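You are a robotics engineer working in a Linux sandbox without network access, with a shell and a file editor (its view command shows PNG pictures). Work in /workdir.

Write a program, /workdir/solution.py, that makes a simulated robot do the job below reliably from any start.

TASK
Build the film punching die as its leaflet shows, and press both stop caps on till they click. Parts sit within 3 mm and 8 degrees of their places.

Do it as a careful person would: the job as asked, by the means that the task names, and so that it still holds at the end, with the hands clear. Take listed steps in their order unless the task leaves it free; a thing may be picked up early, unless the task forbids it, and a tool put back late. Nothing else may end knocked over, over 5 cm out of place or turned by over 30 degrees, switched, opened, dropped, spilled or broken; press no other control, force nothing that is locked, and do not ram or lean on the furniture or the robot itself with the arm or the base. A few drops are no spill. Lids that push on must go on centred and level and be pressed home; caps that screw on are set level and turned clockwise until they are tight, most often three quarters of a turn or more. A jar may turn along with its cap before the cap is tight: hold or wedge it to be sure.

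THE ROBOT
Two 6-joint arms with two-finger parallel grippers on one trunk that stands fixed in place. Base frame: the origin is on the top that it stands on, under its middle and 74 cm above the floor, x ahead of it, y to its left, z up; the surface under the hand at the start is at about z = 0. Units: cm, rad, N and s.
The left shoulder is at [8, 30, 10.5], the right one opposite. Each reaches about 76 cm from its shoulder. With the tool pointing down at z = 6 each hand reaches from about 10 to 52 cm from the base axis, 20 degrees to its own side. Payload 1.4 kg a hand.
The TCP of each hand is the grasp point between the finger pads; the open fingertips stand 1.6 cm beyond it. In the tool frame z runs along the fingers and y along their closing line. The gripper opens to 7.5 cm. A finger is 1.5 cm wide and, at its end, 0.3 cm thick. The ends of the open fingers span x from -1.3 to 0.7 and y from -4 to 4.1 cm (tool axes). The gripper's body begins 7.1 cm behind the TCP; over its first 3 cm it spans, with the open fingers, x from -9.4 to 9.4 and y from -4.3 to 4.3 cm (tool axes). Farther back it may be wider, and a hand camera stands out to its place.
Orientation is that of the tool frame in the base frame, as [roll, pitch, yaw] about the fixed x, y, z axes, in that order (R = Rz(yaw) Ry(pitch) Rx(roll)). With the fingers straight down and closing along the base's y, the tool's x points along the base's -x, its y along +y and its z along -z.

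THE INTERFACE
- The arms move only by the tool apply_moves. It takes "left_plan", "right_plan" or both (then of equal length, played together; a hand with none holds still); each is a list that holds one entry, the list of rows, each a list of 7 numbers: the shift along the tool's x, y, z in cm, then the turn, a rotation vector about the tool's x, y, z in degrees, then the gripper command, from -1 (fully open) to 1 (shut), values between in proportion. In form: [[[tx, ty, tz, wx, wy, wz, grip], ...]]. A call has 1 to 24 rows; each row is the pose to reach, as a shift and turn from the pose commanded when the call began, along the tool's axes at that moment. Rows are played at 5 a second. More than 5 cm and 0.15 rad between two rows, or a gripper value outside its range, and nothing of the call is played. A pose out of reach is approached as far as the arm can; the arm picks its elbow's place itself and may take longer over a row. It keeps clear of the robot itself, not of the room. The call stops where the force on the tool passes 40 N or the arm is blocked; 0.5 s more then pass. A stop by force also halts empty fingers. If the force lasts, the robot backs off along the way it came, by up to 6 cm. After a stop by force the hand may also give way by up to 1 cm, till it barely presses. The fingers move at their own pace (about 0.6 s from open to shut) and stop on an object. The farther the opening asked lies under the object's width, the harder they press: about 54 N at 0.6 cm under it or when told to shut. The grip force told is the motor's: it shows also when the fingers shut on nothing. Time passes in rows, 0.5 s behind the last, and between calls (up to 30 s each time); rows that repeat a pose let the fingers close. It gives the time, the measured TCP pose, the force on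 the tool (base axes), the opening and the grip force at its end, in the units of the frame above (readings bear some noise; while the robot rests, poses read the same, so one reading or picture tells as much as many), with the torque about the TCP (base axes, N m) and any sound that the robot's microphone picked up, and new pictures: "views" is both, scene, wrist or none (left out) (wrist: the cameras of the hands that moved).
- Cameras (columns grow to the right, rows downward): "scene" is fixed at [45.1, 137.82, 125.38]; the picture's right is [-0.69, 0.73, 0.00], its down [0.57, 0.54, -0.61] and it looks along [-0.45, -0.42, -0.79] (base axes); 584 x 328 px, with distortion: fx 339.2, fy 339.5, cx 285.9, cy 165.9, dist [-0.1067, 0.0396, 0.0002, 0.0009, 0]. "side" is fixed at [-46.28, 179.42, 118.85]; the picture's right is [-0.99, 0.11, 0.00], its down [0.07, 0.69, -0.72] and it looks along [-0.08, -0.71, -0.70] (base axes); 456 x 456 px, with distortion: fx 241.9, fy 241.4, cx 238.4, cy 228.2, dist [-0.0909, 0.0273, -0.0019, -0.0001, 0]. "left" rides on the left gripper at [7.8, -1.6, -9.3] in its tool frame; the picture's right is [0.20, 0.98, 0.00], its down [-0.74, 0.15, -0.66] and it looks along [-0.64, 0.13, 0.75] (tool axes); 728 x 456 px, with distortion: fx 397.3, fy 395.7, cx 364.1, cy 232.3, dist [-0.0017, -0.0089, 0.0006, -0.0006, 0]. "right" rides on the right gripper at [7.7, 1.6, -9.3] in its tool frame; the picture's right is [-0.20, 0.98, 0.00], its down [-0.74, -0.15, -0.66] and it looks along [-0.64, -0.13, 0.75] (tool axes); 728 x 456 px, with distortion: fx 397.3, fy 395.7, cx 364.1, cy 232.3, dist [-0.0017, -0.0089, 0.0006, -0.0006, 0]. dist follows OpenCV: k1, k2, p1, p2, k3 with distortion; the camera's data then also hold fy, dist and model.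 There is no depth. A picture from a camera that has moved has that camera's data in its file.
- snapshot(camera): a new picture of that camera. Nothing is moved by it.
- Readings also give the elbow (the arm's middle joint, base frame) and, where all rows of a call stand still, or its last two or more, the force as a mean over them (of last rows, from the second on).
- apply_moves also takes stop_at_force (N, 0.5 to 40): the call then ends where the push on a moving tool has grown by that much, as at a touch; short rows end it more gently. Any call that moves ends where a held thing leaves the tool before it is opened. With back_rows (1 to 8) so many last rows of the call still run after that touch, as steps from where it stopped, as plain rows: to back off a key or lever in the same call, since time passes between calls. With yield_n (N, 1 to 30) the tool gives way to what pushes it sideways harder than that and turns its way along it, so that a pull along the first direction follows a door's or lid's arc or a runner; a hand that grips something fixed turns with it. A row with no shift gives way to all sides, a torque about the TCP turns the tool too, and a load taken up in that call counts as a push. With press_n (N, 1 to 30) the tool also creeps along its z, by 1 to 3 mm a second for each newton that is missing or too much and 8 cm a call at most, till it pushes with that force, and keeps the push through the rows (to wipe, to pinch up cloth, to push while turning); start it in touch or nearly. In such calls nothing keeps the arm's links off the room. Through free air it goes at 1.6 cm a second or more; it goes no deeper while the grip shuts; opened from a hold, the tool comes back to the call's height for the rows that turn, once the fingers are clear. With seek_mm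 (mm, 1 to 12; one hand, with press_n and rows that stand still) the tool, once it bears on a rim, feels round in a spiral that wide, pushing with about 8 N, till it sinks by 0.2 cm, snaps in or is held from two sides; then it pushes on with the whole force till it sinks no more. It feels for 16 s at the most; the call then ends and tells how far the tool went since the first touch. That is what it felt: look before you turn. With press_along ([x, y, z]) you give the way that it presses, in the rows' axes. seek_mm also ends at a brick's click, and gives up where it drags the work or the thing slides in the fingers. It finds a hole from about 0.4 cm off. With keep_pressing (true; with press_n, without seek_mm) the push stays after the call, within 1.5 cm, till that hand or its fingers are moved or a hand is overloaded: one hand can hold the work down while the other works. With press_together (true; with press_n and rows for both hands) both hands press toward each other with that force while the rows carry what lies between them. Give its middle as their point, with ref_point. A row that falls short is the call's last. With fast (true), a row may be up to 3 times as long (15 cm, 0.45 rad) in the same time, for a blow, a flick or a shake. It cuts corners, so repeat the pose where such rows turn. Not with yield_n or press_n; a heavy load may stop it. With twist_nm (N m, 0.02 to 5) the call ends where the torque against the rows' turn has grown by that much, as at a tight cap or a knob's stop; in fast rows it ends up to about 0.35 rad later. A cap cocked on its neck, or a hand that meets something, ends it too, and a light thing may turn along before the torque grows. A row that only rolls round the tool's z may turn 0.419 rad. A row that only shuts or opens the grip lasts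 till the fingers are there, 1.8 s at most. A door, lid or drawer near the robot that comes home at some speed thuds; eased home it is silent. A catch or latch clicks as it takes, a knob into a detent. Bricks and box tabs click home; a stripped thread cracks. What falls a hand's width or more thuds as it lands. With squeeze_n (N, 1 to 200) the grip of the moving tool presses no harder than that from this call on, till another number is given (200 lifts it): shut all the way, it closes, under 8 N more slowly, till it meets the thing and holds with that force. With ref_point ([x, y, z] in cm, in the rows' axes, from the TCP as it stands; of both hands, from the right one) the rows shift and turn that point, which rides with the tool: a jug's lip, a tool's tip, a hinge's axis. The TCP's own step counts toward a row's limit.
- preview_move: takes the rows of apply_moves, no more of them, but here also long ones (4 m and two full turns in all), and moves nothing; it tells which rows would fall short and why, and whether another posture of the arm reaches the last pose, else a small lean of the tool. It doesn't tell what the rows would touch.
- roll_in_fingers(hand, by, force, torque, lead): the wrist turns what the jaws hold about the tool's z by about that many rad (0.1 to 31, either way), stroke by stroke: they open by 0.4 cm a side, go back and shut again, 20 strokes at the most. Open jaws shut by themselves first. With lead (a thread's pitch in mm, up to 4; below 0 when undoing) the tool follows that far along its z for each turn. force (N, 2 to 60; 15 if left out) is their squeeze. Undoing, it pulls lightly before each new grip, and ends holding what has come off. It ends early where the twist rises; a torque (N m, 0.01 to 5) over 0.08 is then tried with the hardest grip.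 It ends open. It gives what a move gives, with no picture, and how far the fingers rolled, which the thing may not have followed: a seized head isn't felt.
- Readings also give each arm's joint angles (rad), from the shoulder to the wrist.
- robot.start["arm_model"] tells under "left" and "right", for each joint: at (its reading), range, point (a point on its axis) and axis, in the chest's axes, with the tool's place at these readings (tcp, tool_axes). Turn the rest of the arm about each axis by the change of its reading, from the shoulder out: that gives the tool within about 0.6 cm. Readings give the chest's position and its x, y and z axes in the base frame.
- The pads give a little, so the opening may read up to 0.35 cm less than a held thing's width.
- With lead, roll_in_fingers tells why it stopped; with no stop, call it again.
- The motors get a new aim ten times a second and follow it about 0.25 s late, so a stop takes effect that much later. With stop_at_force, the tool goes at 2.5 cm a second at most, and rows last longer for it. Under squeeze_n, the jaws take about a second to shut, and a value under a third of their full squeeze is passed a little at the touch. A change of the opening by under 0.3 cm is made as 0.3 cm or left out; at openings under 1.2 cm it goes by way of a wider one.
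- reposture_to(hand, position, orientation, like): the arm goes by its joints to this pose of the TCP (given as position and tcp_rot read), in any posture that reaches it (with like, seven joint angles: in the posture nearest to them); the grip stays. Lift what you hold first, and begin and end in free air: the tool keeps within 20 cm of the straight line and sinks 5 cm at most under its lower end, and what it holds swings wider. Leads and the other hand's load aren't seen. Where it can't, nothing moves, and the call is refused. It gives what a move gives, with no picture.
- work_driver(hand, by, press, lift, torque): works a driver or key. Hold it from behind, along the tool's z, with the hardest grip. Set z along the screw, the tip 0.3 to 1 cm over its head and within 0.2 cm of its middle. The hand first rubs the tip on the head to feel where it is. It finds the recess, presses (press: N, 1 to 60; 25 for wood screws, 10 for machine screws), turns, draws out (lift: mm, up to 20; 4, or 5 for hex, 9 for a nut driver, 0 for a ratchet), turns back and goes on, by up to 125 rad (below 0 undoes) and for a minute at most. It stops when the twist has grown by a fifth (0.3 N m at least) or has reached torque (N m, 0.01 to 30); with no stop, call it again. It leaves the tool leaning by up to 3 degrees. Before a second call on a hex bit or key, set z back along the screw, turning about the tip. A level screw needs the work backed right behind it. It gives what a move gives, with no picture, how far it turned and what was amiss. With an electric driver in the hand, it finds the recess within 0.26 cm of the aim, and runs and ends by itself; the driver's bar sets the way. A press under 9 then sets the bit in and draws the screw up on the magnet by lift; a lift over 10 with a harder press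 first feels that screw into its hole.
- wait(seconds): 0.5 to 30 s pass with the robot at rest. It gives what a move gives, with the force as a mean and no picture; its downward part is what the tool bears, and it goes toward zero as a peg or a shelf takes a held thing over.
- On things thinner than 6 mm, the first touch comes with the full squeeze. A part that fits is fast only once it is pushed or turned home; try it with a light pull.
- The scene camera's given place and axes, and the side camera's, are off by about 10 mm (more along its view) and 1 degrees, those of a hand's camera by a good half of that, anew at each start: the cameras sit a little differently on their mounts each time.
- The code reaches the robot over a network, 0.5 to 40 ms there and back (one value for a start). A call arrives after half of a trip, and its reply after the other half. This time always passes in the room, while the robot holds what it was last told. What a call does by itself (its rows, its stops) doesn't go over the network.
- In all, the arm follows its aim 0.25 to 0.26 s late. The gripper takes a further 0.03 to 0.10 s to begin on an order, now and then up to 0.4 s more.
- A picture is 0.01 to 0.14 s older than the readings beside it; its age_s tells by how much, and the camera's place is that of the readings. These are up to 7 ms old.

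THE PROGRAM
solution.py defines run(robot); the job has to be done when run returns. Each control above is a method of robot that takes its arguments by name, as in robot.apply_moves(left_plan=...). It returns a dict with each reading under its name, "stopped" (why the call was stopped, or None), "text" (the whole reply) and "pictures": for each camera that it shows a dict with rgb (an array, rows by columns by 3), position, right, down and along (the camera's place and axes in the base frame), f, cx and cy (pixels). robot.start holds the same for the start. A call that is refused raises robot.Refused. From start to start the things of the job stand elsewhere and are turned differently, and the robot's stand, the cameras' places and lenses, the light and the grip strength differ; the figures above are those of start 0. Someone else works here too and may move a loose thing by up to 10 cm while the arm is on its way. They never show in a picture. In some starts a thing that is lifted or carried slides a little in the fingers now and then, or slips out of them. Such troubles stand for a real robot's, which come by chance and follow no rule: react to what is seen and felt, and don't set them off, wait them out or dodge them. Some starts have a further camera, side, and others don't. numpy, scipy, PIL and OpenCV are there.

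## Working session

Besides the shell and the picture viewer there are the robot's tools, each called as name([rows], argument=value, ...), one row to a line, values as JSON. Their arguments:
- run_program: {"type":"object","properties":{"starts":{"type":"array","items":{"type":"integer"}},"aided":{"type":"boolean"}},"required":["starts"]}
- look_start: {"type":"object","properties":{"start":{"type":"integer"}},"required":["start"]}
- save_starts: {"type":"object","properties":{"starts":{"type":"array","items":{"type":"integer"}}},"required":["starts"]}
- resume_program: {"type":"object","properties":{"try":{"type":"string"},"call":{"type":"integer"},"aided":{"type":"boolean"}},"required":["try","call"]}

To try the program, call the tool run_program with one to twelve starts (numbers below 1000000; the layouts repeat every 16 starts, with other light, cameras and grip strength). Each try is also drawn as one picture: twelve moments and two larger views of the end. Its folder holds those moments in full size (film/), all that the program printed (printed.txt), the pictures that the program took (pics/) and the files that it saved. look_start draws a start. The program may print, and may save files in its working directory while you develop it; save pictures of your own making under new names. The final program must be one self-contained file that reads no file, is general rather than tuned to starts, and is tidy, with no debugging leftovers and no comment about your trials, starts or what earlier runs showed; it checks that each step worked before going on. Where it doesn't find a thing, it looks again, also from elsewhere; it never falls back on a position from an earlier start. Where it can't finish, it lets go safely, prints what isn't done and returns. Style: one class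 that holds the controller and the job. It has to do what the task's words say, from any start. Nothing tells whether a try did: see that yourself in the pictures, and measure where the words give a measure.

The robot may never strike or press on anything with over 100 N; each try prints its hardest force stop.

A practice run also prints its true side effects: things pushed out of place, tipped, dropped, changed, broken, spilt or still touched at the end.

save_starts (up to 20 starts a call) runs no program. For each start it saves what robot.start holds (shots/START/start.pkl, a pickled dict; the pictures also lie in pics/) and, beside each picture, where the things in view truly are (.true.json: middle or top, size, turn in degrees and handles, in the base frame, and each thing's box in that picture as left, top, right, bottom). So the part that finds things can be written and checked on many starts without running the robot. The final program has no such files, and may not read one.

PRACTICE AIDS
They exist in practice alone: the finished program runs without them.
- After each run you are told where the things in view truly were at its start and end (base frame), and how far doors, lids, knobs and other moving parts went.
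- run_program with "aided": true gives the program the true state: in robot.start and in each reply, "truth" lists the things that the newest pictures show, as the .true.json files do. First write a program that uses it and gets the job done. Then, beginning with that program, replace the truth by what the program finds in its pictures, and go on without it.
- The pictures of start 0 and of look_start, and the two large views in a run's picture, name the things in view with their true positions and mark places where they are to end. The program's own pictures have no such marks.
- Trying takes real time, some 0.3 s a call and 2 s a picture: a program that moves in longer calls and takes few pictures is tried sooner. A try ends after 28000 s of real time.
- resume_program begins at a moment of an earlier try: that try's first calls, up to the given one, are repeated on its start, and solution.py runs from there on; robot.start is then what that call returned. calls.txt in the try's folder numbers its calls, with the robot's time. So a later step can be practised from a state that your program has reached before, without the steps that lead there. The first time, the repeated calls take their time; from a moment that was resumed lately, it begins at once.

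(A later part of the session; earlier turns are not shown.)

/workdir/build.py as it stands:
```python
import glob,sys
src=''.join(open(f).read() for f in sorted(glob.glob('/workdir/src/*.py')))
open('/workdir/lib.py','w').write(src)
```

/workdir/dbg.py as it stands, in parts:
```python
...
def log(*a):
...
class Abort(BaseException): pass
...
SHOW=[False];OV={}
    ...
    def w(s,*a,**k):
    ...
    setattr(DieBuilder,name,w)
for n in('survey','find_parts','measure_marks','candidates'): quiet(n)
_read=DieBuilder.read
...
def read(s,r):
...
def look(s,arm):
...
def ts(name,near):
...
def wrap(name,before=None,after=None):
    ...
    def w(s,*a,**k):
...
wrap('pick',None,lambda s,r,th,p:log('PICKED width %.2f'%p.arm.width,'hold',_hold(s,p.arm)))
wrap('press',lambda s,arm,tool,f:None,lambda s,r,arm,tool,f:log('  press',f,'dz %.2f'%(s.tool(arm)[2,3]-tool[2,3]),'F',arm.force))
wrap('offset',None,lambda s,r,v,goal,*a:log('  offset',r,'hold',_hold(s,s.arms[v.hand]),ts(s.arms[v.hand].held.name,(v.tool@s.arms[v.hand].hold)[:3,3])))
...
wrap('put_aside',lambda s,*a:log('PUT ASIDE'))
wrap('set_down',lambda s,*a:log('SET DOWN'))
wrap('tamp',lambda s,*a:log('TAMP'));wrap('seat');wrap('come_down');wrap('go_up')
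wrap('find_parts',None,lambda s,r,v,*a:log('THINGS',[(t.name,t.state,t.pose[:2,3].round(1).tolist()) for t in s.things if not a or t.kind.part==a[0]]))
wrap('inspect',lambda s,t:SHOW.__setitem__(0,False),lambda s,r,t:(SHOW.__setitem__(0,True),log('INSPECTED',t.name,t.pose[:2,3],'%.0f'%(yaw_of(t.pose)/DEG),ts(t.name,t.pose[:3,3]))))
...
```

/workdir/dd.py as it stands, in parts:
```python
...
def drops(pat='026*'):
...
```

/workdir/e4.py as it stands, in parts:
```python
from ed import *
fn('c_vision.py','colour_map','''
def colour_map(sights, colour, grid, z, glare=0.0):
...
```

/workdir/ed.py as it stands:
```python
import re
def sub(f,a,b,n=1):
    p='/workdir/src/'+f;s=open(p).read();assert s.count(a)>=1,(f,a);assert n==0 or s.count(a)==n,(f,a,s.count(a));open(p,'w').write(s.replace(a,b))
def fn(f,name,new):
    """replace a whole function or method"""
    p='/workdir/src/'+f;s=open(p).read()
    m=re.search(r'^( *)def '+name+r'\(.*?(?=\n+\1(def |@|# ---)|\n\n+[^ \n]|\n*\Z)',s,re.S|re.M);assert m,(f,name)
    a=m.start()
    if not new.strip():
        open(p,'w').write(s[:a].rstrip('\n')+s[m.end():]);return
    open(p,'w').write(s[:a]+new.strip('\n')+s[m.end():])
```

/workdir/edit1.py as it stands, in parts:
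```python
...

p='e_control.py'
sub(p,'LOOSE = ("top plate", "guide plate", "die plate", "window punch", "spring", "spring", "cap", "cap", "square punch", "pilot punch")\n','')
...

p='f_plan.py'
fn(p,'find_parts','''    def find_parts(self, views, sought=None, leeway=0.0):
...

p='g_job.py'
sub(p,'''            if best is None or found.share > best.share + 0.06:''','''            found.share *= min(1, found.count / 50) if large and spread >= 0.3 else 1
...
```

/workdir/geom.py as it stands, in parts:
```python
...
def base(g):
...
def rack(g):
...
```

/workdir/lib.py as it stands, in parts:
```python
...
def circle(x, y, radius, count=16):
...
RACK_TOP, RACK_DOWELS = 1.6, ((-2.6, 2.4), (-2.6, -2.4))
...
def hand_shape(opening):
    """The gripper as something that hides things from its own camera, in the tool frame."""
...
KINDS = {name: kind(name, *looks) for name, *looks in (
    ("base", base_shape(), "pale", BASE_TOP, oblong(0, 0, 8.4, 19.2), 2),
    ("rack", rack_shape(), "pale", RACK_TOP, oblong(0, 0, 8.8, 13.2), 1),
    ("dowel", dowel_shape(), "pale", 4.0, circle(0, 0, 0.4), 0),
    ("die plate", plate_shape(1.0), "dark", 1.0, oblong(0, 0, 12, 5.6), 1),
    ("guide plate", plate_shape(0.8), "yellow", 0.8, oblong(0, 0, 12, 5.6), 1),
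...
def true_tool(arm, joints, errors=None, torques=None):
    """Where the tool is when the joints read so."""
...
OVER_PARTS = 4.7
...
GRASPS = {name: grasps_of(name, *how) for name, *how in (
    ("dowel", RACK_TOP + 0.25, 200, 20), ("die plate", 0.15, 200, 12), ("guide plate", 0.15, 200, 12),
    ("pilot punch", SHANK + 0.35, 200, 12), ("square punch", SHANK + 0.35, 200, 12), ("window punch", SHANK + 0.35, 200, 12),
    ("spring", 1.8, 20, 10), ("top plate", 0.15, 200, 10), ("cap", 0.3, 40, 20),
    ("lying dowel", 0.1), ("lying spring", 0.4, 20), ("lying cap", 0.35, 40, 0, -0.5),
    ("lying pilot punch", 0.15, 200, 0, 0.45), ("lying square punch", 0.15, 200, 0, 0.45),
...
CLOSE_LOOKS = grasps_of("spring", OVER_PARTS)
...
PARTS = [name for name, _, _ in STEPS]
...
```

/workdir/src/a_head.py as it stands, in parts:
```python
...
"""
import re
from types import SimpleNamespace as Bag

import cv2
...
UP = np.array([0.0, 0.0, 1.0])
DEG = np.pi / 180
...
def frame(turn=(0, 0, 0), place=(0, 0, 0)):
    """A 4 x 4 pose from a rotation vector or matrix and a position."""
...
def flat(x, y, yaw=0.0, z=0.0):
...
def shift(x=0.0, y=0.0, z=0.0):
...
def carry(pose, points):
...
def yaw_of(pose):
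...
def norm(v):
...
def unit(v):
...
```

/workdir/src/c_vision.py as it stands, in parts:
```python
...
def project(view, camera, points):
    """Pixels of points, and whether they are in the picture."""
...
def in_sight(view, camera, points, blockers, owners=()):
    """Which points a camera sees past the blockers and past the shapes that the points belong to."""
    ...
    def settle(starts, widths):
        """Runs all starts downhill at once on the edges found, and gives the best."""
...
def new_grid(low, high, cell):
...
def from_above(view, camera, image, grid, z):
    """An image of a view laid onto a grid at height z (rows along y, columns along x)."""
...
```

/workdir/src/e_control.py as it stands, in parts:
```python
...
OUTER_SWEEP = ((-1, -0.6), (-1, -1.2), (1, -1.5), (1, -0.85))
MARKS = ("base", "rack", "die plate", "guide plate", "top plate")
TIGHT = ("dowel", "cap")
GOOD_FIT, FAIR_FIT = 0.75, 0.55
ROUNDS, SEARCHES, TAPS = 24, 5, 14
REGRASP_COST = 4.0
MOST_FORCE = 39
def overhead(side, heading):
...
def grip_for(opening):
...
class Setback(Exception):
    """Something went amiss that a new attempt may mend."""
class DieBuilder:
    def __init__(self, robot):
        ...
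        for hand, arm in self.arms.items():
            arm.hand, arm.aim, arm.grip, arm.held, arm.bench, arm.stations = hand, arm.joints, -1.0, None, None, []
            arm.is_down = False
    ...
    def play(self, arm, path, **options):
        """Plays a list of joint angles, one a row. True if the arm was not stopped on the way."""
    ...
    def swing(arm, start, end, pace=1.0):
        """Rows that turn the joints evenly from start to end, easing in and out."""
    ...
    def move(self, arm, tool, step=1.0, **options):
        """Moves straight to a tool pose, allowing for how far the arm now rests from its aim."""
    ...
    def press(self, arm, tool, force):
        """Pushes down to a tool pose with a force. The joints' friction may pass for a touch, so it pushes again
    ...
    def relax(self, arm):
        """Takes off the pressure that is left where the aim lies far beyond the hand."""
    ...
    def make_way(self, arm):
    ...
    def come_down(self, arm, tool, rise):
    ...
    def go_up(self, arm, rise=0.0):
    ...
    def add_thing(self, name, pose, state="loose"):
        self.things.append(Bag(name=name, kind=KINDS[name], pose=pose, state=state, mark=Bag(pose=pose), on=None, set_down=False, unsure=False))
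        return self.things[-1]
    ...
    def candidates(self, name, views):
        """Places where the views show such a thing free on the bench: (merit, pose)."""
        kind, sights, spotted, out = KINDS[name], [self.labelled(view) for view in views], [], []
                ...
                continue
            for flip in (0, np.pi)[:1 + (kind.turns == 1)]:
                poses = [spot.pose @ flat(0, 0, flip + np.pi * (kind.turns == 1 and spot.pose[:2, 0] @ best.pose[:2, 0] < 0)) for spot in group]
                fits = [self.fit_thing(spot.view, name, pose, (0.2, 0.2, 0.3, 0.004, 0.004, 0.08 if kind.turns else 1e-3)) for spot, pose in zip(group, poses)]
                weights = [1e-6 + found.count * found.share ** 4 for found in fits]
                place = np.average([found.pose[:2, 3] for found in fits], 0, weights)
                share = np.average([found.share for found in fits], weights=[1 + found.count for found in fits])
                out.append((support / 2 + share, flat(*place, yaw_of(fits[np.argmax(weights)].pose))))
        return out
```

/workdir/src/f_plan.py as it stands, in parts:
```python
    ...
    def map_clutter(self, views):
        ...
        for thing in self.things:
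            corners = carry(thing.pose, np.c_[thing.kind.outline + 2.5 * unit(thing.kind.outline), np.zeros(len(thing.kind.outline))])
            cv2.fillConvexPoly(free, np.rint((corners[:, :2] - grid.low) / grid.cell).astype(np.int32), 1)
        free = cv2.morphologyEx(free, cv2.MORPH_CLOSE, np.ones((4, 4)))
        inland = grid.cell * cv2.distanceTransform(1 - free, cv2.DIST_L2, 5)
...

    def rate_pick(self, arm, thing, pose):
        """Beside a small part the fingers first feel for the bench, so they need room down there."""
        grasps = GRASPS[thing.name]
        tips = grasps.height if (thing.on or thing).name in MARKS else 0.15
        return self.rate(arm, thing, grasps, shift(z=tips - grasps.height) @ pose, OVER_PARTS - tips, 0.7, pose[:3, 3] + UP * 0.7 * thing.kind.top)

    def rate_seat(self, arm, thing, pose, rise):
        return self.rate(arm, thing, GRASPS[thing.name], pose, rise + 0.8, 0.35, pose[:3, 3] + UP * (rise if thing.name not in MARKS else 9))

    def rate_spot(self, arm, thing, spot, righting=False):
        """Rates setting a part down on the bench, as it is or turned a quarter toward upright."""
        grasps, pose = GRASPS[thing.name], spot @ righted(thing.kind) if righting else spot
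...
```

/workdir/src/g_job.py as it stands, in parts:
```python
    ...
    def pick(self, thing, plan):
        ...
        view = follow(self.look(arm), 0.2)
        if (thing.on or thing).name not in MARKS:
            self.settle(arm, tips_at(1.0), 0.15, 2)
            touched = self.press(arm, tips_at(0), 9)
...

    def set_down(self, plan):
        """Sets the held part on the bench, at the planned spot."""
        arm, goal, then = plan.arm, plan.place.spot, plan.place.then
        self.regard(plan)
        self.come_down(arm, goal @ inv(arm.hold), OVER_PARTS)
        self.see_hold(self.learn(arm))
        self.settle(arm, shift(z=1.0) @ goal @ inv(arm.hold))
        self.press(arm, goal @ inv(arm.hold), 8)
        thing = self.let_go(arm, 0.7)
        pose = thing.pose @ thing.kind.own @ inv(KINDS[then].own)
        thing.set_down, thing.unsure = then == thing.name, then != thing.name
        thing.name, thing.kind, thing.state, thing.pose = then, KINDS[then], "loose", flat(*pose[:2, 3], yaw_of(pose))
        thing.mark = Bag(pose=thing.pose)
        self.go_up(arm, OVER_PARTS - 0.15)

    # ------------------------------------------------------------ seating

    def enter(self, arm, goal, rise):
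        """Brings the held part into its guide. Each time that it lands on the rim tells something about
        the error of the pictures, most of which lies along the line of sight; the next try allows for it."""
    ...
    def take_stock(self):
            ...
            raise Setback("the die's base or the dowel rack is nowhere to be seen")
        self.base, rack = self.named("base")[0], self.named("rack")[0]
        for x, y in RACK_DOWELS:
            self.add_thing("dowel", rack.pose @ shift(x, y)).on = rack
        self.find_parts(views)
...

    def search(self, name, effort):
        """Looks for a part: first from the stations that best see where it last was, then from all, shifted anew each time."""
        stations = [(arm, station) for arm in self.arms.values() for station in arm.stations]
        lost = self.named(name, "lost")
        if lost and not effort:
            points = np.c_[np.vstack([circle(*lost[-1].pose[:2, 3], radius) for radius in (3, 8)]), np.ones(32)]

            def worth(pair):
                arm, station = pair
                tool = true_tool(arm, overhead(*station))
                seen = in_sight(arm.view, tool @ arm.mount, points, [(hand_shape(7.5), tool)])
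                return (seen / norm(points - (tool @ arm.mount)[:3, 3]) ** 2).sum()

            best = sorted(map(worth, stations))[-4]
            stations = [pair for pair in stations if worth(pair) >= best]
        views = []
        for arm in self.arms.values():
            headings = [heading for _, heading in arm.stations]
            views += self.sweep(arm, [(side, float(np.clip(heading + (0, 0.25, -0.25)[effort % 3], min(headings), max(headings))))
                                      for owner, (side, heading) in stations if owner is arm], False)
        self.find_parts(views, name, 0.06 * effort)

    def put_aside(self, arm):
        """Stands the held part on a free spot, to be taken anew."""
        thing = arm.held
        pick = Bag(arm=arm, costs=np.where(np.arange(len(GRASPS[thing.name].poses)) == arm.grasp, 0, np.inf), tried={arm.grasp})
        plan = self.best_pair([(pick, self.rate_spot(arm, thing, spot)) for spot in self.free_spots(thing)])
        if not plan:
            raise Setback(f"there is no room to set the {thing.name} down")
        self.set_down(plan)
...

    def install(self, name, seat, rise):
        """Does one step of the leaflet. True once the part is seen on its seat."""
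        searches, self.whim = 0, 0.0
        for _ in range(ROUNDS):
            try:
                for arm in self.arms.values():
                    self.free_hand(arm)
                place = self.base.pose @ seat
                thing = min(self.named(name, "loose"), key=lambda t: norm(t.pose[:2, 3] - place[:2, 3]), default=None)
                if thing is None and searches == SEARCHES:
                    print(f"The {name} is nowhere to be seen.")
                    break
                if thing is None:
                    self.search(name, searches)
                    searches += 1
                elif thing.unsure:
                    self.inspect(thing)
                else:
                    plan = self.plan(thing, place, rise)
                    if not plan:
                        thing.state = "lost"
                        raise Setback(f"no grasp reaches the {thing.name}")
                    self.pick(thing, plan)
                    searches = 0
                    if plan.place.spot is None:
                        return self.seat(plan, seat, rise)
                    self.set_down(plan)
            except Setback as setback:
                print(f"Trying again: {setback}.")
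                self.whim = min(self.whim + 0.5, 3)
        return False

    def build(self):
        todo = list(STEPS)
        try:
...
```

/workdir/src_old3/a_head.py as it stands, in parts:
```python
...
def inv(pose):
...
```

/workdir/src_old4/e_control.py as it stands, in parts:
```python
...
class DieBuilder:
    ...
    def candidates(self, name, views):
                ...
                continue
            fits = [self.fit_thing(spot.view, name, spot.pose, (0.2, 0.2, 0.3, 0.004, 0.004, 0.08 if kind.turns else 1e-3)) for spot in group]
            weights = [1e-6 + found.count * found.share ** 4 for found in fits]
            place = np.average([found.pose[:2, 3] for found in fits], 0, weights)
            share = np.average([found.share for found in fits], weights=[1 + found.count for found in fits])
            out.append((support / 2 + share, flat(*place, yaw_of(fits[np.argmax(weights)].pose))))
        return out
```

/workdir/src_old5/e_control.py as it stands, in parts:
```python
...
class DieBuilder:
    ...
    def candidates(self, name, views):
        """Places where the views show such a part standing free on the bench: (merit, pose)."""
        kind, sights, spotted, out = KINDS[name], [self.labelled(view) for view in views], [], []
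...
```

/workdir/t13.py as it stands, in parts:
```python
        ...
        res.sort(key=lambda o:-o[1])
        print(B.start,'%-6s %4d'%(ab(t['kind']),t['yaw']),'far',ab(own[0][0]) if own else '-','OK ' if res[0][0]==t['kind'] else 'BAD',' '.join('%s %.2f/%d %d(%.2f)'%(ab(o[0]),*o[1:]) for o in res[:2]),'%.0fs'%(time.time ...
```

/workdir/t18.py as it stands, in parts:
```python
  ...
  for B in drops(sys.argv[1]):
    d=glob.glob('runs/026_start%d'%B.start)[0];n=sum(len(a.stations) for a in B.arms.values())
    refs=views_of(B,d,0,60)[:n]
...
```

```bash
cd /workdir && cat > edit2.py <<'EOF'
from ed import *
p='c_vision.py'
s=open('src/'+p).read()
s+='''

def news_in(view, old):
    """Two layers: how much each pixel both stands out from what is round it and differs from an older view
    from the same station, and whether both views see past the hand there."""
    plane, size = np.eye(4)[:, [0, 1, 3]], view.labels.shape[::-1]
    warp = old.lens @ inv(old.camera)[:3] @ plane @ inv(view.lens @ inv(view.camera)[:3] @ plane)
    now, then = (np.log(np.maximum(cv2.GaussianBlur(v.rgb, (0, 0), 1.0), 0) + 8) for v in (view, old))
    then = cv2.warpPerspective(then, warp, size, flags=cv2.INTER_LINEAR | cv2.WARP_INVERSE_MAP, borderMode=cv2.BORDER_REPLICATE)
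    valid = (view.labels > 0) & (cv2.warpPerspective(old.labels, warp, size, flags=cv2.INTER_NEAREST | cv2.WARP_INVERSE_MAP) > 0)
    then += np.median((now - then)[valid], 0)
    new = np.maximum(now - cv2.dilate(then, np.ones((5, 5))), cv2.erode(then, np.ones((5, 5))) - now).max(-1)
    odd = np.abs(now - cv2.medianBlur((40 * now).astype(np.uint8), 41) / 40).max(-1)
    return np.dstack([np.clip(10 * np.minimum(new, odd) - 0.7, 0, 1) * valid, valid]).astype(np.float32)


def paint(grid, image, outline, pose, value):
    corners = carry(pose, np.c_[outline, np.zeros(len(outline))])[:, :2]
    cv2.fillConvexPoly(image, np.rint((corners - grid.low) / grid.cell).astype(np.int32), value)
'''
open('src/'+p,'w').write(s)

p='e_control.py'
sub(p,'arm.bench, arm.stations = hand, arm.joints, -1.0, None, None, []','arm.bench, arm.stations = hand, arm.joints, -1.0, None, None, {}')
fn(p,'sweep','''    def sweep(self, arm, stations, first=True):
        """Pictures from above. The first ones are kept, and show the fingers open and shut in turn."""
        views = []
        for k, station in enumerate(stations):
            self.make_way(arm)
            arm.grip, goal = -1.0 if first and k % 2 == 0 else 1.0, overhead(*station)
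            if self.play(arm, self.swing(arm, arm.aim, goal) + [goal] * 2):
                views.append(self.look(arm))
                views[-1].older = arm.stations.get(station)
                if first:
                    arm.stations[station] = views[-1]
        return views
''')
sub(p,'set_down=False, unsure=False))','set_down=False, troubles=0))')
sub(p,'''            for flip in (0, np.pi)[:1 + (kind.turns == 1)]:
                poses = [spot.pose @ flat(0, 0, flip + np.pi * (kind.turns == 1 and spot.pose[:2, 0] @ best.pose[:2, 0] < 0)) for spot in group]
                fits = [self.fit_thing(spot.view, name, pose, (0.2, 0.2, 0.3, 0.004, 0.004, 0.08 if kind.turns else 1e-3)) for spot, pose in zip(group, poses)]
                weights = [1e-6 + found.count * found.share ** 4 for found in fits]
                place = np.average([found.pose[:2, 3] for found in fits], 0, weights)
                share = np.average([found.share for found in fits], weights=[1 + found.count for found in fits])
                out.append((support / 2 + share, flat(*place, yaw_of(fits[np.argmax(weights)].pose))))
''','''            fits = [self.fit_thing(spot.view, name, spot.pose, (0.2, 0.2, 0.3, 0.004, 0.004, 0.08 if kind.turns else 1e-3)) for spot in group]
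            weights = [1e-6 + found.count * found.share ** 4 for found in fits]
            place = np.average([found.pose[:2, 3] for found in fits], 0, weights)
            share = np.average([found.share for found in fits], weights=[1 + found.count for found in fits])
            out.append((support / 2 + share, flat(*place, yaw_of(fits[np.argmax(weights)].pose))))
''')
sub(p,'such a thing free','such a part standing free')
fn(p,'press','''    def press(self, arm, tool, force, slack=0.35):
        """Pushes down to a tool pose with a force. The joints' friction may pass for a touch, so it pushes again till the
        hand gets no further, and somewhat harder while the hand is more than the slack too high. True if it met something."""
        most = min(force + 10, MOST_FORCE)
        for _ in range(6):
            before, deep = self.tool(arm)[2, 3], shift(z=-1 - force / 4) @ tool
            if self.move(arm, deep, max(0.2, (before - deep[2, 3]) / 21), stop_at_force=force):
                break
            if before - self.tool(arm)[2, 3] < 0.12:
                if self.tool(arm)[2, 3] < tool[2, 3] + slack or force >= most:
                    break
                force = min(force + 5, most)
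        met = "force" in (self.reply["stopped"] or "")
        self.relax(arm)
        return met
''')

p='f_plan.py'
fn(p,'find_parts','''    def missing(self, name):
        return len(self.named(name)) - len(self.named(name, "lost")) < PARTS.count(name)

    def blanks_near(self, place):
        return sum(norm(blank - place[:2]) < 1.5 for blank in self.blanks)

    def find_parts(self, views, leeway=0.0):
        """Adds the missing parts that the views show standing."""
        wanted = list(filter(self.missing, dict.fromkeys(PARTS)))
        self.spot_marks(views, [name for name in wanted if name in MARKS])
        offers = [(merit - 0.15 * self.blanks_near(pose[:, 3]), name, pose) for name in wanted if name not in MARKS for merit, pose in self.candidates(name, views)]
        for merit, name, pose in sorted(offers, key=lambda offer: -offer[0]):
            least = (1.38 if KINDS[name].colour == "pale" else 1.15) - leeway
            if merit > least and self.missing(name) and self.clearance(pose[None, :3, 3] + 0.3 * UP, None) > 0.4:
                self.add_thing(name, pose)

    def find_changes(self, views):
        """Places on the bench or on a large thing where something lies that was not there at first, the clearest first."""
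        grid = new_grid((0, -80), (64, 80), 0.25)
        floors, layers = np.zeros(grid.size[::-1], np.float32), []
        present = [t for t in self.things if t.state not in ("held", "lost")]
        for thing in sorted((t for t in present if t.name in MARKS), key=lambda t: t.pose[2, 3] + t.kind.top):
            paint(grid, floors, thing.kind.outline, thing.pose, float(thing.pose[2, 3] + thing.kind.top))
        for view in (view for view in views if view.older):
            self.settle_view(view.older)
            layers.append((view, news_in(self.labelled(view)[0], self.labelled(view.older)[0])))
            for thing in (t for t in present if t.state == "seated" or t.set_down or t.name not in MARKS):
                pixels, seen = project(view, view.camera, carry(thing.pose, thing.kind.shape.corners))
                if seen.any():
                    hull = cv2.convexHull(np.rint(pixels).astype(np.int32))
                    cv2.polylines(cv2.fillConvexPoly(layers[-1][1], hull, (0, 0)), [hull], True, (0, 0), 9)
        chart, found = np.zeros_like(floors), []
        for z in np.unique(floors) if layers else ():
            total = sum(from_above(view, view.camera, layer, grid, z + 0.6) for view, layer in layers)
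            chart = np.where(floors == z, total[..., 0] / np.maximum(total[..., 1], 1.5), chart)
        chart = cv2.GaussianBlur(chart, (0, 0), 0.6 / grid.cell)
        while chart.max() > 0.2:
            patches = cv2.connectedComponents((chart > chart.max() / 2).astype(np.uint8))[1]
            patch = patches == patches.flat[chart.argmax()]
            row, column = np.argwhere(patch).mean(0)
            place = np.r_[grid.low + grid.cell * np.array([column, row]), np.median(floors[patch])]
            if self.over_clutter(place) > 0:
                found.append((chart.max() / 2 ** self.blanks_near(place), place))
            chart[cv2.dilate(patch.astype(np.uint8), np.ones((9, 9))) > 0] = 0
        return [place for strength, place in sorted(found, key=lambda offer: -offer[0]) if strength > 0.2]
''')
sub(p,'''            corners = carry(thing.pose, np.c_[thing.kind.outline + 2.5 * unit(thing.kind.outline), np.zeros(len(thing.kind.outline))])
            cv2.fillConvexPoly(free, np.rint((corners[:, :2] - grid.low) / grid.cell).astype(np.int32), 1)
''','''            paint(grid, free, thing.kind.outline + 2.5 * unit(thing.kind.outline), thing.pose, 1)
''')
fn(p,'rate_pick','''    def rate_pick(self, arm, thing, pose):
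        """Beside a small part the fingers first feel for the bench, if they have room down there."""
        grasps = GRASPS[thing.name]
        for feel in (False,) if (thing.on or thing).name in MARKS else (True, False):
            tips = 0.15 if feel else grasps.height
            rated = self.rate(arm, thing, grasps, shift(z=tips - grasps.height) @ pose, OVER_PARTS - tips, 0.7, pose[:3, 3] + UP * 0.7 * thing.kind.top)
            rated.feel = feel
            if rated.costs.min() < np.inf:
                break
        return rated
''')

p='g_job.py'
fn(p,'inspect','''    def identify(self, name, place):
        """Looks from close by whether a small part is at a place, and which way up. True if it is."""
        looks = [self.rate(arm, None, CLOSE_LOOKS, shift(*place), 1.0, 0.7, place + 0.5 * UP) for arm in self.arms.values()]
        plan = self.best_pair(list(zip(looks, looks)))
        offers = [(0.6, None, None)]
        if plan:
            plan.arm.grip = grip_for(plan.pick.openings[plan.grasp])
            self.come_down(plan.arm, plan.pick.tools[plan.grasp], 0)
            view = self.learn(plan.arm)
            self.go_up(plan.arm)
            for rest, kind in KINDS.items():
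                yaws = np.arange(0, 2 * np.pi / kind.turns, np.pi / 6) if kind.turns else [0]
                for yaw, (x, y) in product(yaws, np.vstack([(0, 0), circle(0, 0, 0.9, 5)])) if rest not in MARKS else ():
                    found = self.fit_thing(view, rest, shift(*place) @ flat(x, y, yaw), (0.5, 0.5, 0.1, 0.003, 0.003, 0.25 if kind.turns else 1e-3))
                    offers.append((found.share * min(1, found.count / 50) + 0.04 * (not kind.then) + 0.1 * (kind.part == name), rest, found.pose))
        _, rest, pose = max(offers, key=lambda offer: offer[0])
        if rest and KINDS[rest].part == name:
            self.add_thing(rest, flat(*pose[:2, 3], yaw_of(pose), place[2]))
        else:
            self.blanks.append(place[:2])
        return bool(self.named(name, "loose"))
''')
sub('a_head.py','import re\n','import re\nfrom itertools import product\n')
sub(p,'if (thing.on or thing).name not in MARKS:\n            self.settle(arm, tips_at(1.0)','if plan.pick.feel:\n            self.settle(arm, tips_at(1.0)')
fn(p,'set_down','''    def set_down(self, plan):
        """Sets the held part on the bench, at the planned spot. A slim one would topple if it were let go under strain."""
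        arm, goal, then = plan.arm, plan.place.spot, plan.place.then
        self.regard(plan)
        self.come_down(arm, goal @ inv(arm.hold), OVER_PARTS)
        self.see_hold(self.learn(arm))
        tool = goal @ inv(arm.hold)
        self.settle(arm, shift(z=2.0) @ tool, 0.15, 2)
        self.press(arm, tool, 8, 1.4)
        self.settle(arm, frame(tool[:3, :3], self.tool(arm)[:3, 3] + 0.1 * UP))
        thing = self.let_go(arm, 0.7)
        pose = thing.pose @ thing.kind.own @ inv(KINDS[then].own)
        thing.pose = flat(*pose[:2, 3], yaw_of(pose))
        self.go_up(arm, OVER_PARTS - 0.15)
        if then == thing.name:
            thing.state, thing.mark, thing.set_down = "loose", Bag(pose=thing.pose), True
        else:
            self.identify(thing.kind.part, thing.pose[:3, 3])
''')
fn(p,'search','''    def search(self, name, effort):
        """Looks for a part: first from the stations that best see where it last was, then from all, at times shifted."""
        stations = [(arm, station) for arm in self.arms.values() for station in arm.stations]
        lost = self.named(name, "lost")
        if lost and not effort:
            points = np.c_[np.vstack([circle(*lost[-1].pose[:2, 3], radius) for radius in (3, 8)]), np.ones(32)]

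            def worth(pair):
                arm, station = pair
                tool = true_tool(arm, overhead(*station))
                seen = in_sight(arm.view, tool @ arm.mount, points, [(hand_shape(7.5), tool)])
                return (seen / norm(points - (tool @ arm.mount)[:3, 3]) ** 2).sum()

            best = sorted(map(worth, stations))[-4]
            stations = [pair for pair in stations if worth(pair) >= best]
        views = []
        for arm in self.arms.values():
            headings = [heading for _, heading in arm.stations]
            views += self.sweep(arm, [(side, min(max(heading + VEERS[effort], min(headings)), max(headings)))
                                      for owner, (side, heading) in stations if owner is arm], False)
        if name not in MARKS and any(self.identify(name, place) for place in self.find_changes(views)[:3]):
            return
        self.find_parts(views, 0.04 * effort)
        # A dowel that was lost at its hole in the rack, and shows nowhere else, is still in there.
        for thing, (x, y) in product(lost if name == "dowel" and effort else (), RACK_DOWELS):
            hole = self.rack.pose @ shift(x, y)
            if self.missing(name) and norm(hole[:2, 3] - thing.pose[:2, 3]) < 0.8:
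                self.add_thing(name, hole).on = self.rack
''')
sub(p,'''        self.base, rack = self.named("base")[0], self.named("rack")[0]
        for x, y in RACK_DOWELS:
            self.add_thing("dowel", rack.pose @ shift(x, y)).on = rack''','''        self.base, self.rack = self.named("base")[0], self.named("rack")[0]
        for x, y in RACK_DOWELS:
            self.add_thing("dowel", self.rack.pose @ shift(x, y)).on = self.rack''')
fn(p,'install','''    def install(self, name, seat, rise):
        """Does one step of the leaflet. True once the part is seen on its seat."""
        searches, self.whim, self.blanks = 0, 0.0, []
        for _ in range(ROUNDS):
            thing = None
            try:
                for arm in self.arms.values():
                    self.free_hand(arm)
                while not self.named(name, "loose") and searches < len(VEERS):
                    searches += 1
                    self.search(name, searches - 1)
                if not self.named(name, "loose"):
                    print(f"The {name} is nowhere to be seen.")
                    break
                place = self.base.pose @ seat
                thing = min(self.named(name, "loose"), key=lambda t: norm(t.pose[:2, 3] - place[:2, 3]))
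                plan = self.plan(thing, place, rise)
                if not plan:
                    raise Setback(f"no grasp reaches the {thing.name}")
                self.pick(thing, plan)
                searches = thing.troubles = 0
                if plan.place.spot is None:
                    return self.seat(plan, seat, rise)
                self.set_down(plan)
            except Setback as setback:
                print(f"Trying again: {setback}.")
                self.whim = min(self.whim + 0.5, 3)
                if thing and thing.state == "loose":
                    thing.troubles += 1
                    if thing.troubles > 1:
                        thing.state = "lost"
                        self.blanks.append(thing.pose[:2, 3])
        return False
''')
sub('e_control.py','ROUNDS, SEARCHES, TAPS = 24, 5, 14','ROUNDS, TAPS = 18, 14')
sub('e_control.py','MARKS = (','# How far each search for a part shifts the stations\' headings.\nVEERS = (0, 0, 0.25, -0.25, 0)\nMARKS = (')
EOF
python3 edit2.py && python3 build.py && python3 - <<'EOF'
s=open('/workdir/dbg.py').read()
import re
s=re.sub(r"wrap\('inspect'.*\n","""def _id(s,r,name,place):
    SHOW[0]=True;t=s.things[-1];log('IDENTIFIED',place,*((t.name,t.pose[:2,3],'%.0f'%(yaw_of(t.pose)/DEG)) if r else ('nothing',)),ts(name,place))
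wrap('identify',lambda s,*a:SHOW.__setitem__(0,False),_id)
wrap('find_changes',None,lambda s,r,v:log('CHANGES',r))
""",s)
s=s.replace("for t in s.things if not a or t.kind.part==a[0]]","for t in s.things if not a or t.state=='loose' and t is s.things[-1]]")
s=s.replace("lambda s,arm,tool,f:None,lambda s,r,arm,tool,f:","None,lambda s,r,arm,tool,f,*a:")
open('/workdir/dbg.py','w').write(s)
EOF
cat > t19.py <<'EOF'
from t18 import *
ab=lambda n:''.join(w[:2] for w in n.replace(' punch','').split())
for B in drops(sys.argv[1]):
    d=glob.glob('runs/026_start%d'%B.start)[0];n=sum(len(a.stations) for a in B.arms.values())
    refs=views_of(B,d,0,60)[:n]
    for t in B.things:
        if t.name not in MARKS and not any(norm(s['at'][:2]-t.pose[:2,3])<.8 for s in B.seen): t.state='lost'
    for v in B.views: v.older=min([r for r in refs if r.hand==v.hand],key=lambda r:norm(r.joints-v.joints))
    B.blanks=[];ch=B.find_changes(B.views);print(B.start,len(ch),'changes')
    for t,v in B.close:
        t=[s for s in B.seen if s['centre']==t['centre']][0]
        place=min(ch,key=lambda c:norm(c[:2]-t['at'][:2]));t0=time.time();res={}
        for rest,kind in KINDS.items():
            yaws = np.arange(0, 2 * np.pi / kind.turns, np.pi / 6) if kind.turns else [0]
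            for yaw, (x, y) in product(yaws, np.vstack([(0, 0), circle(0, 0, 0.9, 5)])) if rest not in MARKS else ():
                found = B.fit_thing(v, rest, shift(*place) @ flat(x, y, yaw), (0.5, 0.5, 0.1, 0.003, 0.003, 0.25 if kind.turns else 1e-3))
                res[rest]=max(res.get(rest,(0,0)),(found.share * min(1, found.count / 50),found.count,norm(found.pose[:2,3]-t['at'][:2])))
        o=sorted([k for k in res if k!=t['kind']],key=lambda k:-res[k][0])[:3]
        print(B.start,'%-5s e%.1f z%.1f %.2f/%d e%.1f |'%(ab(t['kind']),norm(place[:2]-t['at'][:2]),place[2],*res[t['kind']]),' '.join('%s %.2f/%d'%(ab(k),*res[k][:2]) for k in o),'%.0fs'%(time.time()-t0),flush=True)
EOF
(python3 t19.py '026*[0236]' > o0.txt 2>&1 &  python3 t19.py '026*[159]' > o1.txt 2>&1; wait); cat o0.txt o1.txt
```

```text
3 9 changes
3 edwi  e0.1 z0.0 0.84/142 e0.1 | lywi 0.59/152 wi 0.55/125 lysp 0.51/70 11s
3 lypi  e0.1 z0.0 0.76/66 e1.0 | lyca 0.79/46 lysq 0.73/47 lydo 0.65/41 9s
3 lydo  e0.2 z0.0 0.77/68 e0.2 | lyca 0.64/90 do 0.56/77 lypi 0.54/110 10s
3 lysp  e0.3 z0.0 0.61/73 e0.2 | lyca 0.74/61 upsq 0.59/90 sq 0.58/68 11s
3 lydo  e1.4 z1.6 0.85/65 e0.2 | lyca 0.69/74 uppi 0.50/81 do 0.47/68 10s
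3 lysp  e0.3 z0.0 0.70/86 e0.4 | lyca 0.75/61 sq 0.70/66 lydo 0.60/78 10s
3 upca  e0.3 z0.0 0.90/82 e0.2 | ca 0.67/66 lyca 0.53/90 lypi 0.48/79 11s
3 lysq  e0.1 z0.0 0.84/123 e0.2 | sq 0.63/66 lypi 0.62/115 lyca 0.55/90 10s
3 lyca  e0.4 z0.0 0.75/90 e0.1 | sq 0.60/62 ca 0.50/67 upca 0.44/83 11s
6 8 changes
6 edwi  e0.5 z0.0 0.86/164 e0.0 | lywi 0.66/180 lyca 0.63/90 sq 0.62/66 11s
6 lysq  e0.6 z0.0 0.92/123 e0.2 | sq 0.67/68 lypi 0.65/112 lydo 0.54/77 13s
6 lypi  e2.3 z0.0 0.54/115 e3.1 | sq 0.64/68 lyca 0.60/61 lysp 0.59/70 13s
6 lydo  e0.3 z0.0 0.68/78 e0.2 | lypi 0.52/113 do 0.44/77 lysq 0.42/112 12s
6 lysp  e0.2 z0.0 0.74/70 e0.0 | lyca 0.79/61 sq 0.62/68 lypi 0.60/110 12s
6 lydo  e0.2 z0.0 0.70/70 e0.2 | lypi 0.59/76 lysq 0.46/113 lyca 0.44/89 12s
6 lysp  e0.8 z0.0 0.67/86 e0.3 | lyca 0.61/61 sq 0.60/68 lysq 0.55/113 13s
6 ca    e0.3 z0.0 0.86/67 e0.1 | upca 0.70/82 lyca 0.63/90 sp 0.50/84 12s
6 upca  e0.5 z0.0 0.94/87 e0.1 | ca 0.74/62 lyca 0.69/90 lypi 0.52/99 12s
1 10 changes
1 edwi  e0.2 z0.0 0.88/140 e0.3 | lywi 0.66/152 wi 0.65/124 lysq 0.64/109 11s
1 upsq  e0.3 z0.0 0.92/96 e0.1 | lyca 0.69/90 lysq 0.60/109 lydo 0.58/72 10s
1 lydo  e0.5 z1.6 0.85/69 e0.1 | lysq 0.61/109 lypi 0.57/102 lyca 0.57/90 10s
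1 lysp  e0.1 z0.0 0.74/70 e0.1 | lyca 0.84/90 sq 0.73/66 ca 0.71/66 11s
1 lydo  e0.2 z0.0 0.85/78 e0.1 | lyca 0.79/90 lypi 0.65/97 ca 0.64/67 10s
1 lysp  e0.2 z0.0 0.71/73 e0.2 | lyca 0.81/61 sq 0.68/68 upsq 0.66/90 10s
1 lyca  e0.2 z0.0 0.81/90 e0.0 | sq 0.60/68 upsq 0.55/90 ca 0.53/67 10s
1 ca    e0.2 z0.0 0.81/67 e0.1 | upca 0.71/83 lyca 0.65/90 lysp 0.49/61 11s
1 pi    e0.5 z0.0 0.81/72 e0.1 | lypi 0.53/109 lyca 0.51/90 uppi 0.49/100 11s
5 11 changes
5 upwi  e0.4 z0.0 0.95/175 e0.1 | wi 0.74/126 lydo 0.69/57 upsq 0.64/89 11s
5 lysq  e0.4 z0.0 0.87/109 e0.1 | lyca 0.67/90 sq 0.65/66 upsq 0.54/96 13s
5 lydo  e1.6 z0.0 0.84/74 e2.8 | lysq 0.58/123 lypi 0.58/87 lyca 0.57/62 12s
5 lysp  e0.5 z0.0 0.81/70 e0.1 | lyca 0.75/61 sq 0.71/66 lydo 0.64/78 11s
5 lydo  e1.2 z0.0 0.86/70 e0.0 | lypi 0.62/80 lysq 0.61/99 lysp 0.54/60 11s
5 lysp  e0.6 z0.0 0.78/75 e0.2 | lyca 0.80/61 lypi 0.75/123 lydo 0.68/77 12s
5 lyca  e0.5 z0.0 0.79/61 e0.1 | lywi 0.57/183 edwi 0.54/171 wi 0.53/103 11s
5 ca    e0.3 z0.0 0.93/67 e0.1 | upca 0.73/83 lyca 0.59/61 lysq 0.55/55 11s
5 pi    e0.6 z0.0 0.88/71 e0.1 | lysq 0.71/49 upsq 0.55/53 lypi 0.55/107 13s
9 10 changes
9 edwi  e0.8 z0.0 0.90/164 e0.2 | lyca 0.67/90 lywi 0.67/180 sq 0.64/63 11s
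9 sp    e0.2 z0.0 0.93/85 e0.2 | lyca 0.82/90 ca 0.72/67 upca 0.71/82 11s
9 lydo  e0.5 z1.6 0.85/65 e0.2 | lysp 0.61/70 wi 0.55/109 sq 0.54/56 11s
9 lysp  e0.7 z0.0 0.72/85 e0.3 | lypi 0.81/116 lyca 0.70/61 sq 0.65/66 12s
9 ca    e0.2 z0.0 0.81/67 e0.2 | upca 0.69/82 lyca 0.50/90 sq 0.41/66 13s
9 lyca  e0.3 z0.0 0.81/54 e0.2 | sq 0.59/64 ca 0.51/67 lysq 0.48/121 12s
9 lysq  e0.3 z0.0 0.87/123 e0.1 | sq 0.74/68 lydo 0.54/70 lypi 0.54/111 13s
9 lypi  e1.5 z0.0 0.60/110 e1.2 | sq 0.76/63 lyca 0.75/61 lysq 0.72/120 12s
9 lydo  e0.5 z0.0 0.84/70 e0.1 | lypi 0.47/123 lyca 0.46/90 lysq 0.44/112 10s
```

```bash
cd /workdir && cat > edit3.py <<'EOF'
from ed import *
p='g_job.py'
fn(p,'identify','''    def identify(self, name, place):
        """Looks from close by whether a small part is at a place, and which way up. It might also be
        another part that somebody has stood there. True if it is the one sought."""
        looks = [self.rate(arm, None, CLOSE_LOOKS, shift(*place), 1.0, 0.7, place + 0.5 * UP) for arm in self.arms.values()]
        plan, offers = self.best_pair(list(zip(looks, looks))), [(0.68, None, None)]
        if plan:
            plan.arm.grip = grip_for(plan.pick.openings[plan.grasp])
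            self.come_down(plan.arm, plan.pick.tools[plan.grasp], 0)
            view = self.learn(plan.arm)
            self.go_up(plan.arm)
            for rest, kind in KINDS.items():
                if kind.part == name or not kind.then and rest not in MARKS:
                    yaws = np.arange(0, 2 * np.pi / kind.turns, np.pi / 6) if kind.turns else [0]
                    spread, favour = (0.5, 0.5, 0.1, 0.003, 0.003, 0.25 if kind.turns else 1e-3), 0.1 * (kind.part == name) + 0.04 * (rest == name)
                    fits = [self.fit_thing(view, rest, shift(*place) @ flat(x, y, yaw), spread) for yaw in yaws for x, y in [(0, 0), *circle(0, 0, 0.9, 5)]]
                    offers += [(found.share * min(1, found.count / 50) + favour, rest, found.pose) for found in fits]
        _, rest, pose = max(offers, key=lambda offer: offer[0])
        if not rest or KINDS[rest].part != name:
            self.blanks.append(place[:2])
            return False
        self.add_thing(rest, flat(*pose[:2, 3], yaw_of(pose), place[2]))
        return True
''')
sub(p,'''                if thing and thing.state == "loose":
                    thing.troubles += 1
                    if thing.troubles > 1:
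                        thing.state = "lost"
                        self.blanks.append(thing.pose[:2, 3])
''','''                if thing:
                    thing.troubles += 1
                    thing.state = "lost" if thing.state == "loose" and thing.troubles > 1 else thing.state
                    self.blanks += [thing.pose[:2, 3]] * (thing.state == "lost")
''')
sub(p,'''                self.pick(thing, plan)
                searches = thing.troubles = 0
''','''                self.pick(thing, plan)
                searches, thing = 0, None
''')
EOF
python3 edit3.py && python3 build.py && python3 -c "import dbg"
```

```text
(no output)
```

run_program(starts=[0,1,2,3], aided=true)

```text
start 0: the program ran to its end; ended at 1272 s after 1939 calls; force stops 0; side effects: none; picture: runs/028_start0/film.png
truly, at the start (base frame, cm): black die plate middle [34.2, 64.0, 0.5], turned 168.0 degrees; brass guide plate middle [10.4, 52.2, 0.4], turned 57.0 degrees; red top plate middle [40.8, 29.3, 0.6], turned 58.0 degrees; window punch middle [40.3, 52.3, 1.7], turned 51.0 degrees; yellow die spring middle [13.7, 26.8, 1.9], turned -72.0 degrees; yellow die spring middle [18.9, 9.0, 1.9], turned 141.0 degrees; black stop cap middle [48.5, 12.4, 0.9], turned 107.0 degrees; black stop cap middle [39.5, 10.8, 0.9], turned -126.0 degrees; scrap tray middle [31.5, -39.0, 1.1], turned -90.0 degrees; black front bezel middle [28.0, -19.0, 3.8], turned -90.0 degrees; new screen middle [28.0, -19.0, 2.6], turned -90.0 degrees; display leaflet middle [58.9, -19.0, 13.3], turned -90.0 degrees; punching die leaflet middle [61.6, 36.2, 13.3], turned -88.0 degrees; cracked screen middle [25.5, 0.5, 1.6], turned -87.0 degrees
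truly, at the end (base frame, cm): black die plate middle [27.5, 40.5, 2.7], turned -90.0 degrees; brass guide plate middle [27.5, 40.5, 3.6], turned -90.0 degrees; red top plate middle [40.8, 29.3, 0.6], turned 58.0 degrees; window punch middle [26.8, 38.6, 4.2], turned 90.0 degrees; square punch middle [27.3, 41.8, 4.2], turned 90.0 degrees; pilot punch middle [28.4, 43.8, 4.2], turned -139.0 degrees; steel dowel middle [27.5, 35.5, 2.8], turned -14.0 degrees; yellow die spring middle [12.6, 34.3, 1.0], turned 105.0 degrees; yellow die spring middle [27.5, 48.2, 4.1], turned -158.0 degrees; black stop cap middle [48.5, 12.4, 0.9], turned 107.0 degrees; black stop cap middle [39.5, 10.8, 0.9], turned -126.0 degrees; black front bezel middle [28.0, -19.0, 3.8], turned -90.0 degrees; panel back case middle [28.0, -19.0, 2.9], turned -90.0 degrees; scrap tray middle [31.5, -39.0, 1.1], turned -90.0 degrees; display leaflet middle [58.9, -19.0, 13.3], turned -90.0 degrees; punching die leaflet middle [61.6, 36.2, 13.3], turned -88.0 degrees
Trying again: the dowel slipped out of the fingers.
Trying again: the lying dowel is not where it was seen.
Trying again: the pilot punch slipped out of the fingers.
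Trying again: the spring slipped out of the fingers.
Trying again: the arm was stopped on its way.
Trying again: the arm was stopped on its way.
Trying again: the arm was stopped on its way.
Trying again: no grasp reaches the spring.
Trying again: no grasp reaches the spring.
Trying again: the arm was stopped on its way.
The spring is nowhere to be seen.
Not done: spring, top plate, cap, cap

start 1: the program ran to its end; ended at 909 s after 601 calls; force stops 0; side effects: none; picture: runs/028_start1/film.png
truly, at the start (base frame, cm): black die plate middle [35.2, 36.0, 0.5], turned 3.0 degrees; brass guide plate middle [12.7, 6.4, 0.4], turned -174.0 degrees; red top plate middle [41.1, 12.6, 0.6], turned 70.0 degrees; window punch middle [25.7, 27.8, 1.7], turned 27.0 degrees; square punch middle [16.4, -5.9, 1.7], turned 11.0 degrees; yellow die spring middle [36.4, -3.6, 1.9], turned 118.0 degrees; yellow die spring middle [36.2, -14.5, 1.9], turned 96.0 degrees; black stop cap middle [41.9, -2.4, 0.9], turned -146.0 degrees; black stop cap middle [14.8, -13.5, 0.9], turned -162.0 degrees; cracked screen middle [25.5, -29.5, 1.6], turned -87.0 degrees; silver thumb nut middle [28.0, -43.4, 4.9], turned -90.0 degrees; black front bezel middle [28.0, -49.0, 3.8], turned -90.0 degrees; clear cover window middle [28.0, -49.0, 3.2], turned -90.0 degrees; new screen middle [28.0, -49.0, 2.6], turned -90.0 degrees; panel back case middle [28.0, -49.0, 2.9], turned -90.0 degrees; display leaflet middle [58.9, -49.0, 13.3], turned -90.0 degrees
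truly, at the end (base frame, cm): black die plate middle [27.5, 10.5, 2.7], turned -90.0 degrees; brass guide plate middle [27.5, 10.5, 3.6], turned -90.0 degrees; red top plate middle [41.1, 12.6, 0.6], turned 70.0 degrees; window punch middle [25.7, 27.8, 1.7], turned 27.0 degrees; square punch middle [21.8, 3.1, 0.8], turned 111.0 degrees; pilot punch middle [28.4, 13.8, 4.2], turned 144.0 degrees; yellow die spring middle [36.4, -3.6, 1.9], turned 118.0 degrees; steel dowel middle [27.5, 5.5, 2.8], turned -7.0 degrees; yellow die spring middle [36.2, -14.5, 1.9], turned 96.0 degrees; black stop cap middle [41.9, -2.4, 0.9], turned -146.0 degrees; black stop cap middle [14.8, -13.5, 0.9], turned -162.0 degrees; cracked screen middle [25.5, -29.5, 1.6], turned -87.0 degrees; silver thumb nut middle [28.0, -43.4, 4.9], turned -90.0 degrees; black front bezel middle [28.0, -49.0, 3.8], turned -90.0 degrees; clear cover window middle [28.0, -49.0, 3.2], turned -90.0 degrees; new screen middle [28.0, -49.0, 2.6], turned -90.0 degrees
Trying again: the dowel slipped out of the fingers.
Trying again: the square punch slipped out of the fingers.
Trying again: no grasp reaches the lying square punch.
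Trying again: no grasp reaches the lying square punch.
Trying again: no grasp reaches the lying square punch.
Trying again: no grasp reaches the lying square punch.
Trying again: no grasp reaches the lying square punch.
Trying again: no grasp reaches the lying square punch.
Trying again: the hand does not get to its place.
Trying again: the hand does not get to its place.
The square punch is nowhere to be seen.
Not done: square punch, window punch, spring, spring, top plate, cap, cap

start 2: the program ran to its end; ended at 1013 s after 1117 calls; force stops 0; side effects: none; picture: runs/028_start2/film.png
truly, at the start (base frame, cm): black die plate middle [36.4, 55.6, 0.5], turned 81.0 degrees; brass guide plate middle [15.8, 46.7, 0.4], turned 17.0 degrees; red top plate middle [38.5, 33.1, 0.6], turned -88.0 degrees; window punch middle [38.3, 19.4, 1.7], turned -102.0 degrees; square punch middle [14.9, 28.3, 1.7], turned -124.0 degrees; yellow die spring middle [43.6, 2.2, 1.9], turned -87.0 degrees; yellow die spring middle [48.3, 23.4, 1.9], turned -82.0 degrees; black stop cap middle [16.6, 10.4, 0.9], turned 55.0 degrees; black stop cap middle [42.9, 20.6, 0.9], turned -64.0 degrees; black front bezel middle [28.0, -29.0, 3.8], turned -90.0 degrees; silver thumb nut middle [28.0, -23.4, 4.9], turned -90.0 degrees; display leaflet middle [58.9, -29.0, 13.3], turned -90.0 degrees; punching die leaflet middle [62.2, 37.5, 13.3], turned -90.0 degrees; scrap tray middle [31.5, -49.0, 1.1], turned -90.0 degrees; cracked screen middle [25.5, -9.5, 1.6], turned -87.0 degrees
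truly, at the end (base frame, cm): black die plate middle [27.5, 30.5, 2.7], turned -90.0 degrees; brass guide plate middle [27.5, 30.5, 3.6], turned -90.0 degrees; red top plate middle [38.5, 33.1, 0.6], turned -88.0 degrees; window punch middle [38.3, 19.4, 1.7], turned -102.0 degrees; square punch middle [14.9, 28.3, 1.7], turned -124.0 degrees; pilot punch middle [28.4, 33.8, 4.2], turned -169.0 degrees; steel dowel middle [27.5, 25.5, 2.8], turned 21.0 degrees; yellow die spring middle [43.6, 2.2, 1.9], turned -87.0 degrees; steel dowel middle [27.5, 35.5, 2.8], turned -105.0 degrees; yellow die spring middle [48.3, 23.4, 1.9], turned -82.0 degrees; black stop cap middle [16.6, 10.4, 0.9], turned 55.0 degrees; black stop cap middle [42.9, 20.6, 0.9], turned -64.0 degrees; silver thumb nut middle [28.0, -34.6, 4.9], turned -90.0 degrees; silver thumb nut middle [28.0, -23.4, 4.9], turned -90.0 degrees; black front bezel middle [28.0, -29.0, 3.8], turned -90.0 degrees; new screen middle [28.0, -29.0, 2.6], turned -90.0 degrees
Trying again: the dowel slipped out of the fingers.
Trying again: the guide plate is not where it was seen.
Trying again: no grasp reaches the square punch.
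Trying again: no grasp reaches the square punch.
Trying again: no grasp reaches the square punch.
Trying again: no grasp reaches the square punch.
Trying again: the arm was stopped on its way.
Trying again: no grasp reaches the square punch.
Trying again: the arm was stopped on its way.
Trying again: no grasp reaches the square punch.
The square punch is nowhere to be seen.
Not done: square punch, window punch, spring, spring, top plate, cap, cap

start 3: the program ran to its end; ended at 1369 s after 991 calls; force stops 0; side effects: none; picture: runs/028_start3/film.png
truly, at the start (base frame, cm): black die plate middle [13.2, 2.3, 0.5], turned 140.0 degrees; brass guide plate middle [34.0, 29.7, 0.4], turned 168.0 degrees; red top plate middle [38.5, 11.0, 0.6], turned -90.0 degrees; window punch middle [15.1, 24.4, 1.7], turned -78.0 degrees; yellow die spring middle [46.5, -1.5, 1.9], turned 104.0 degrees; yellow die spring middle [19.6, -16.4, 1.9], turned -93.0 degrees; black stop cap middle [47.7, 15.7, 0.9], turned -6.0 degrees; cracked screen middle [25.5, -29.5, 1.6], turned -87.0 degrees; silver thumb nut middle [28.0, -43.4, 4.9], turned -90.0 degrees; black front bezel middle [28.0, -49.0, 3.8], turned -90.0 degrees; new screen middle [28.0, -49.0, 2.6], turned -90.0 degrees; panel back case middle [28.0, -49.0, 2.9], turned -90.0 degrees; punching die leaflet middle [62.3, 17.1, 13.3], turned -90.0 degrees; display leaflet middle [58.9, -49.0, 13.3], turned -90.0 degrees; silver thumb nut middle [28.0, -54.6, 4.9], turned -90.0 degrees; scrap tray middle [31.5, -69.0, 1.1], turned -90.0 degrees
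truly, at the end (base frame, cm): black die plate middle [27.5, 10.5, 2.7], turned -90.0 degrees; brass guide plate middle [27.5, 10.5, 3.6], turned -90.0 degrees; red top plate middle [38.5, 11.0, 0.6], turned -90.0 degrees; window punch middle [15.1, 24.4, 1.7], turned -78.0 degrees; square punch middle [41.9, -5.3, 1.7], turned 127.0 degrees; pilot punch middle [29.7, 26.5, 0.7], turned 29.0 degrees; steel dowel middle [27.5, 15.5, 2.8], turned 165.0 degrees; yellow die spring middle [46.5, -1.5, 1.9], turned 104.0 degrees; steel dowel middle [27.5, 5.5, 2.8], turned 121.0 degrees; yellow die spring middle [19.6, -16.4, 1.9], turned -93.0 degrees; cracked screen middle [25.5, -29.5, 1.6], turned -87.0 degrees; silver thumb nut middle [28.0, -43.4, 4.9], turned -90.0 degrees; black front bezel middle [28.0, -49.0, 3.8], turned -90.0 degrees; clear cover window middle [28.0, -49.0, 3.2], turned -90.0 degrees; new screen middle [28.0, -49.0, 2.6], turned -90.0 degrees; panel back case middle [28.0, -49.0, 2.9], turned -90.0 degrees
Trying again: the dowel slipped out of the fingers.
Trying again: the pilot punch slipped out of the fingers.
Trying again: the pilot punch is not where it was seen.
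Not done: pilot punch, square punch, window punch, spring, spring, top plate, cap, cap
```

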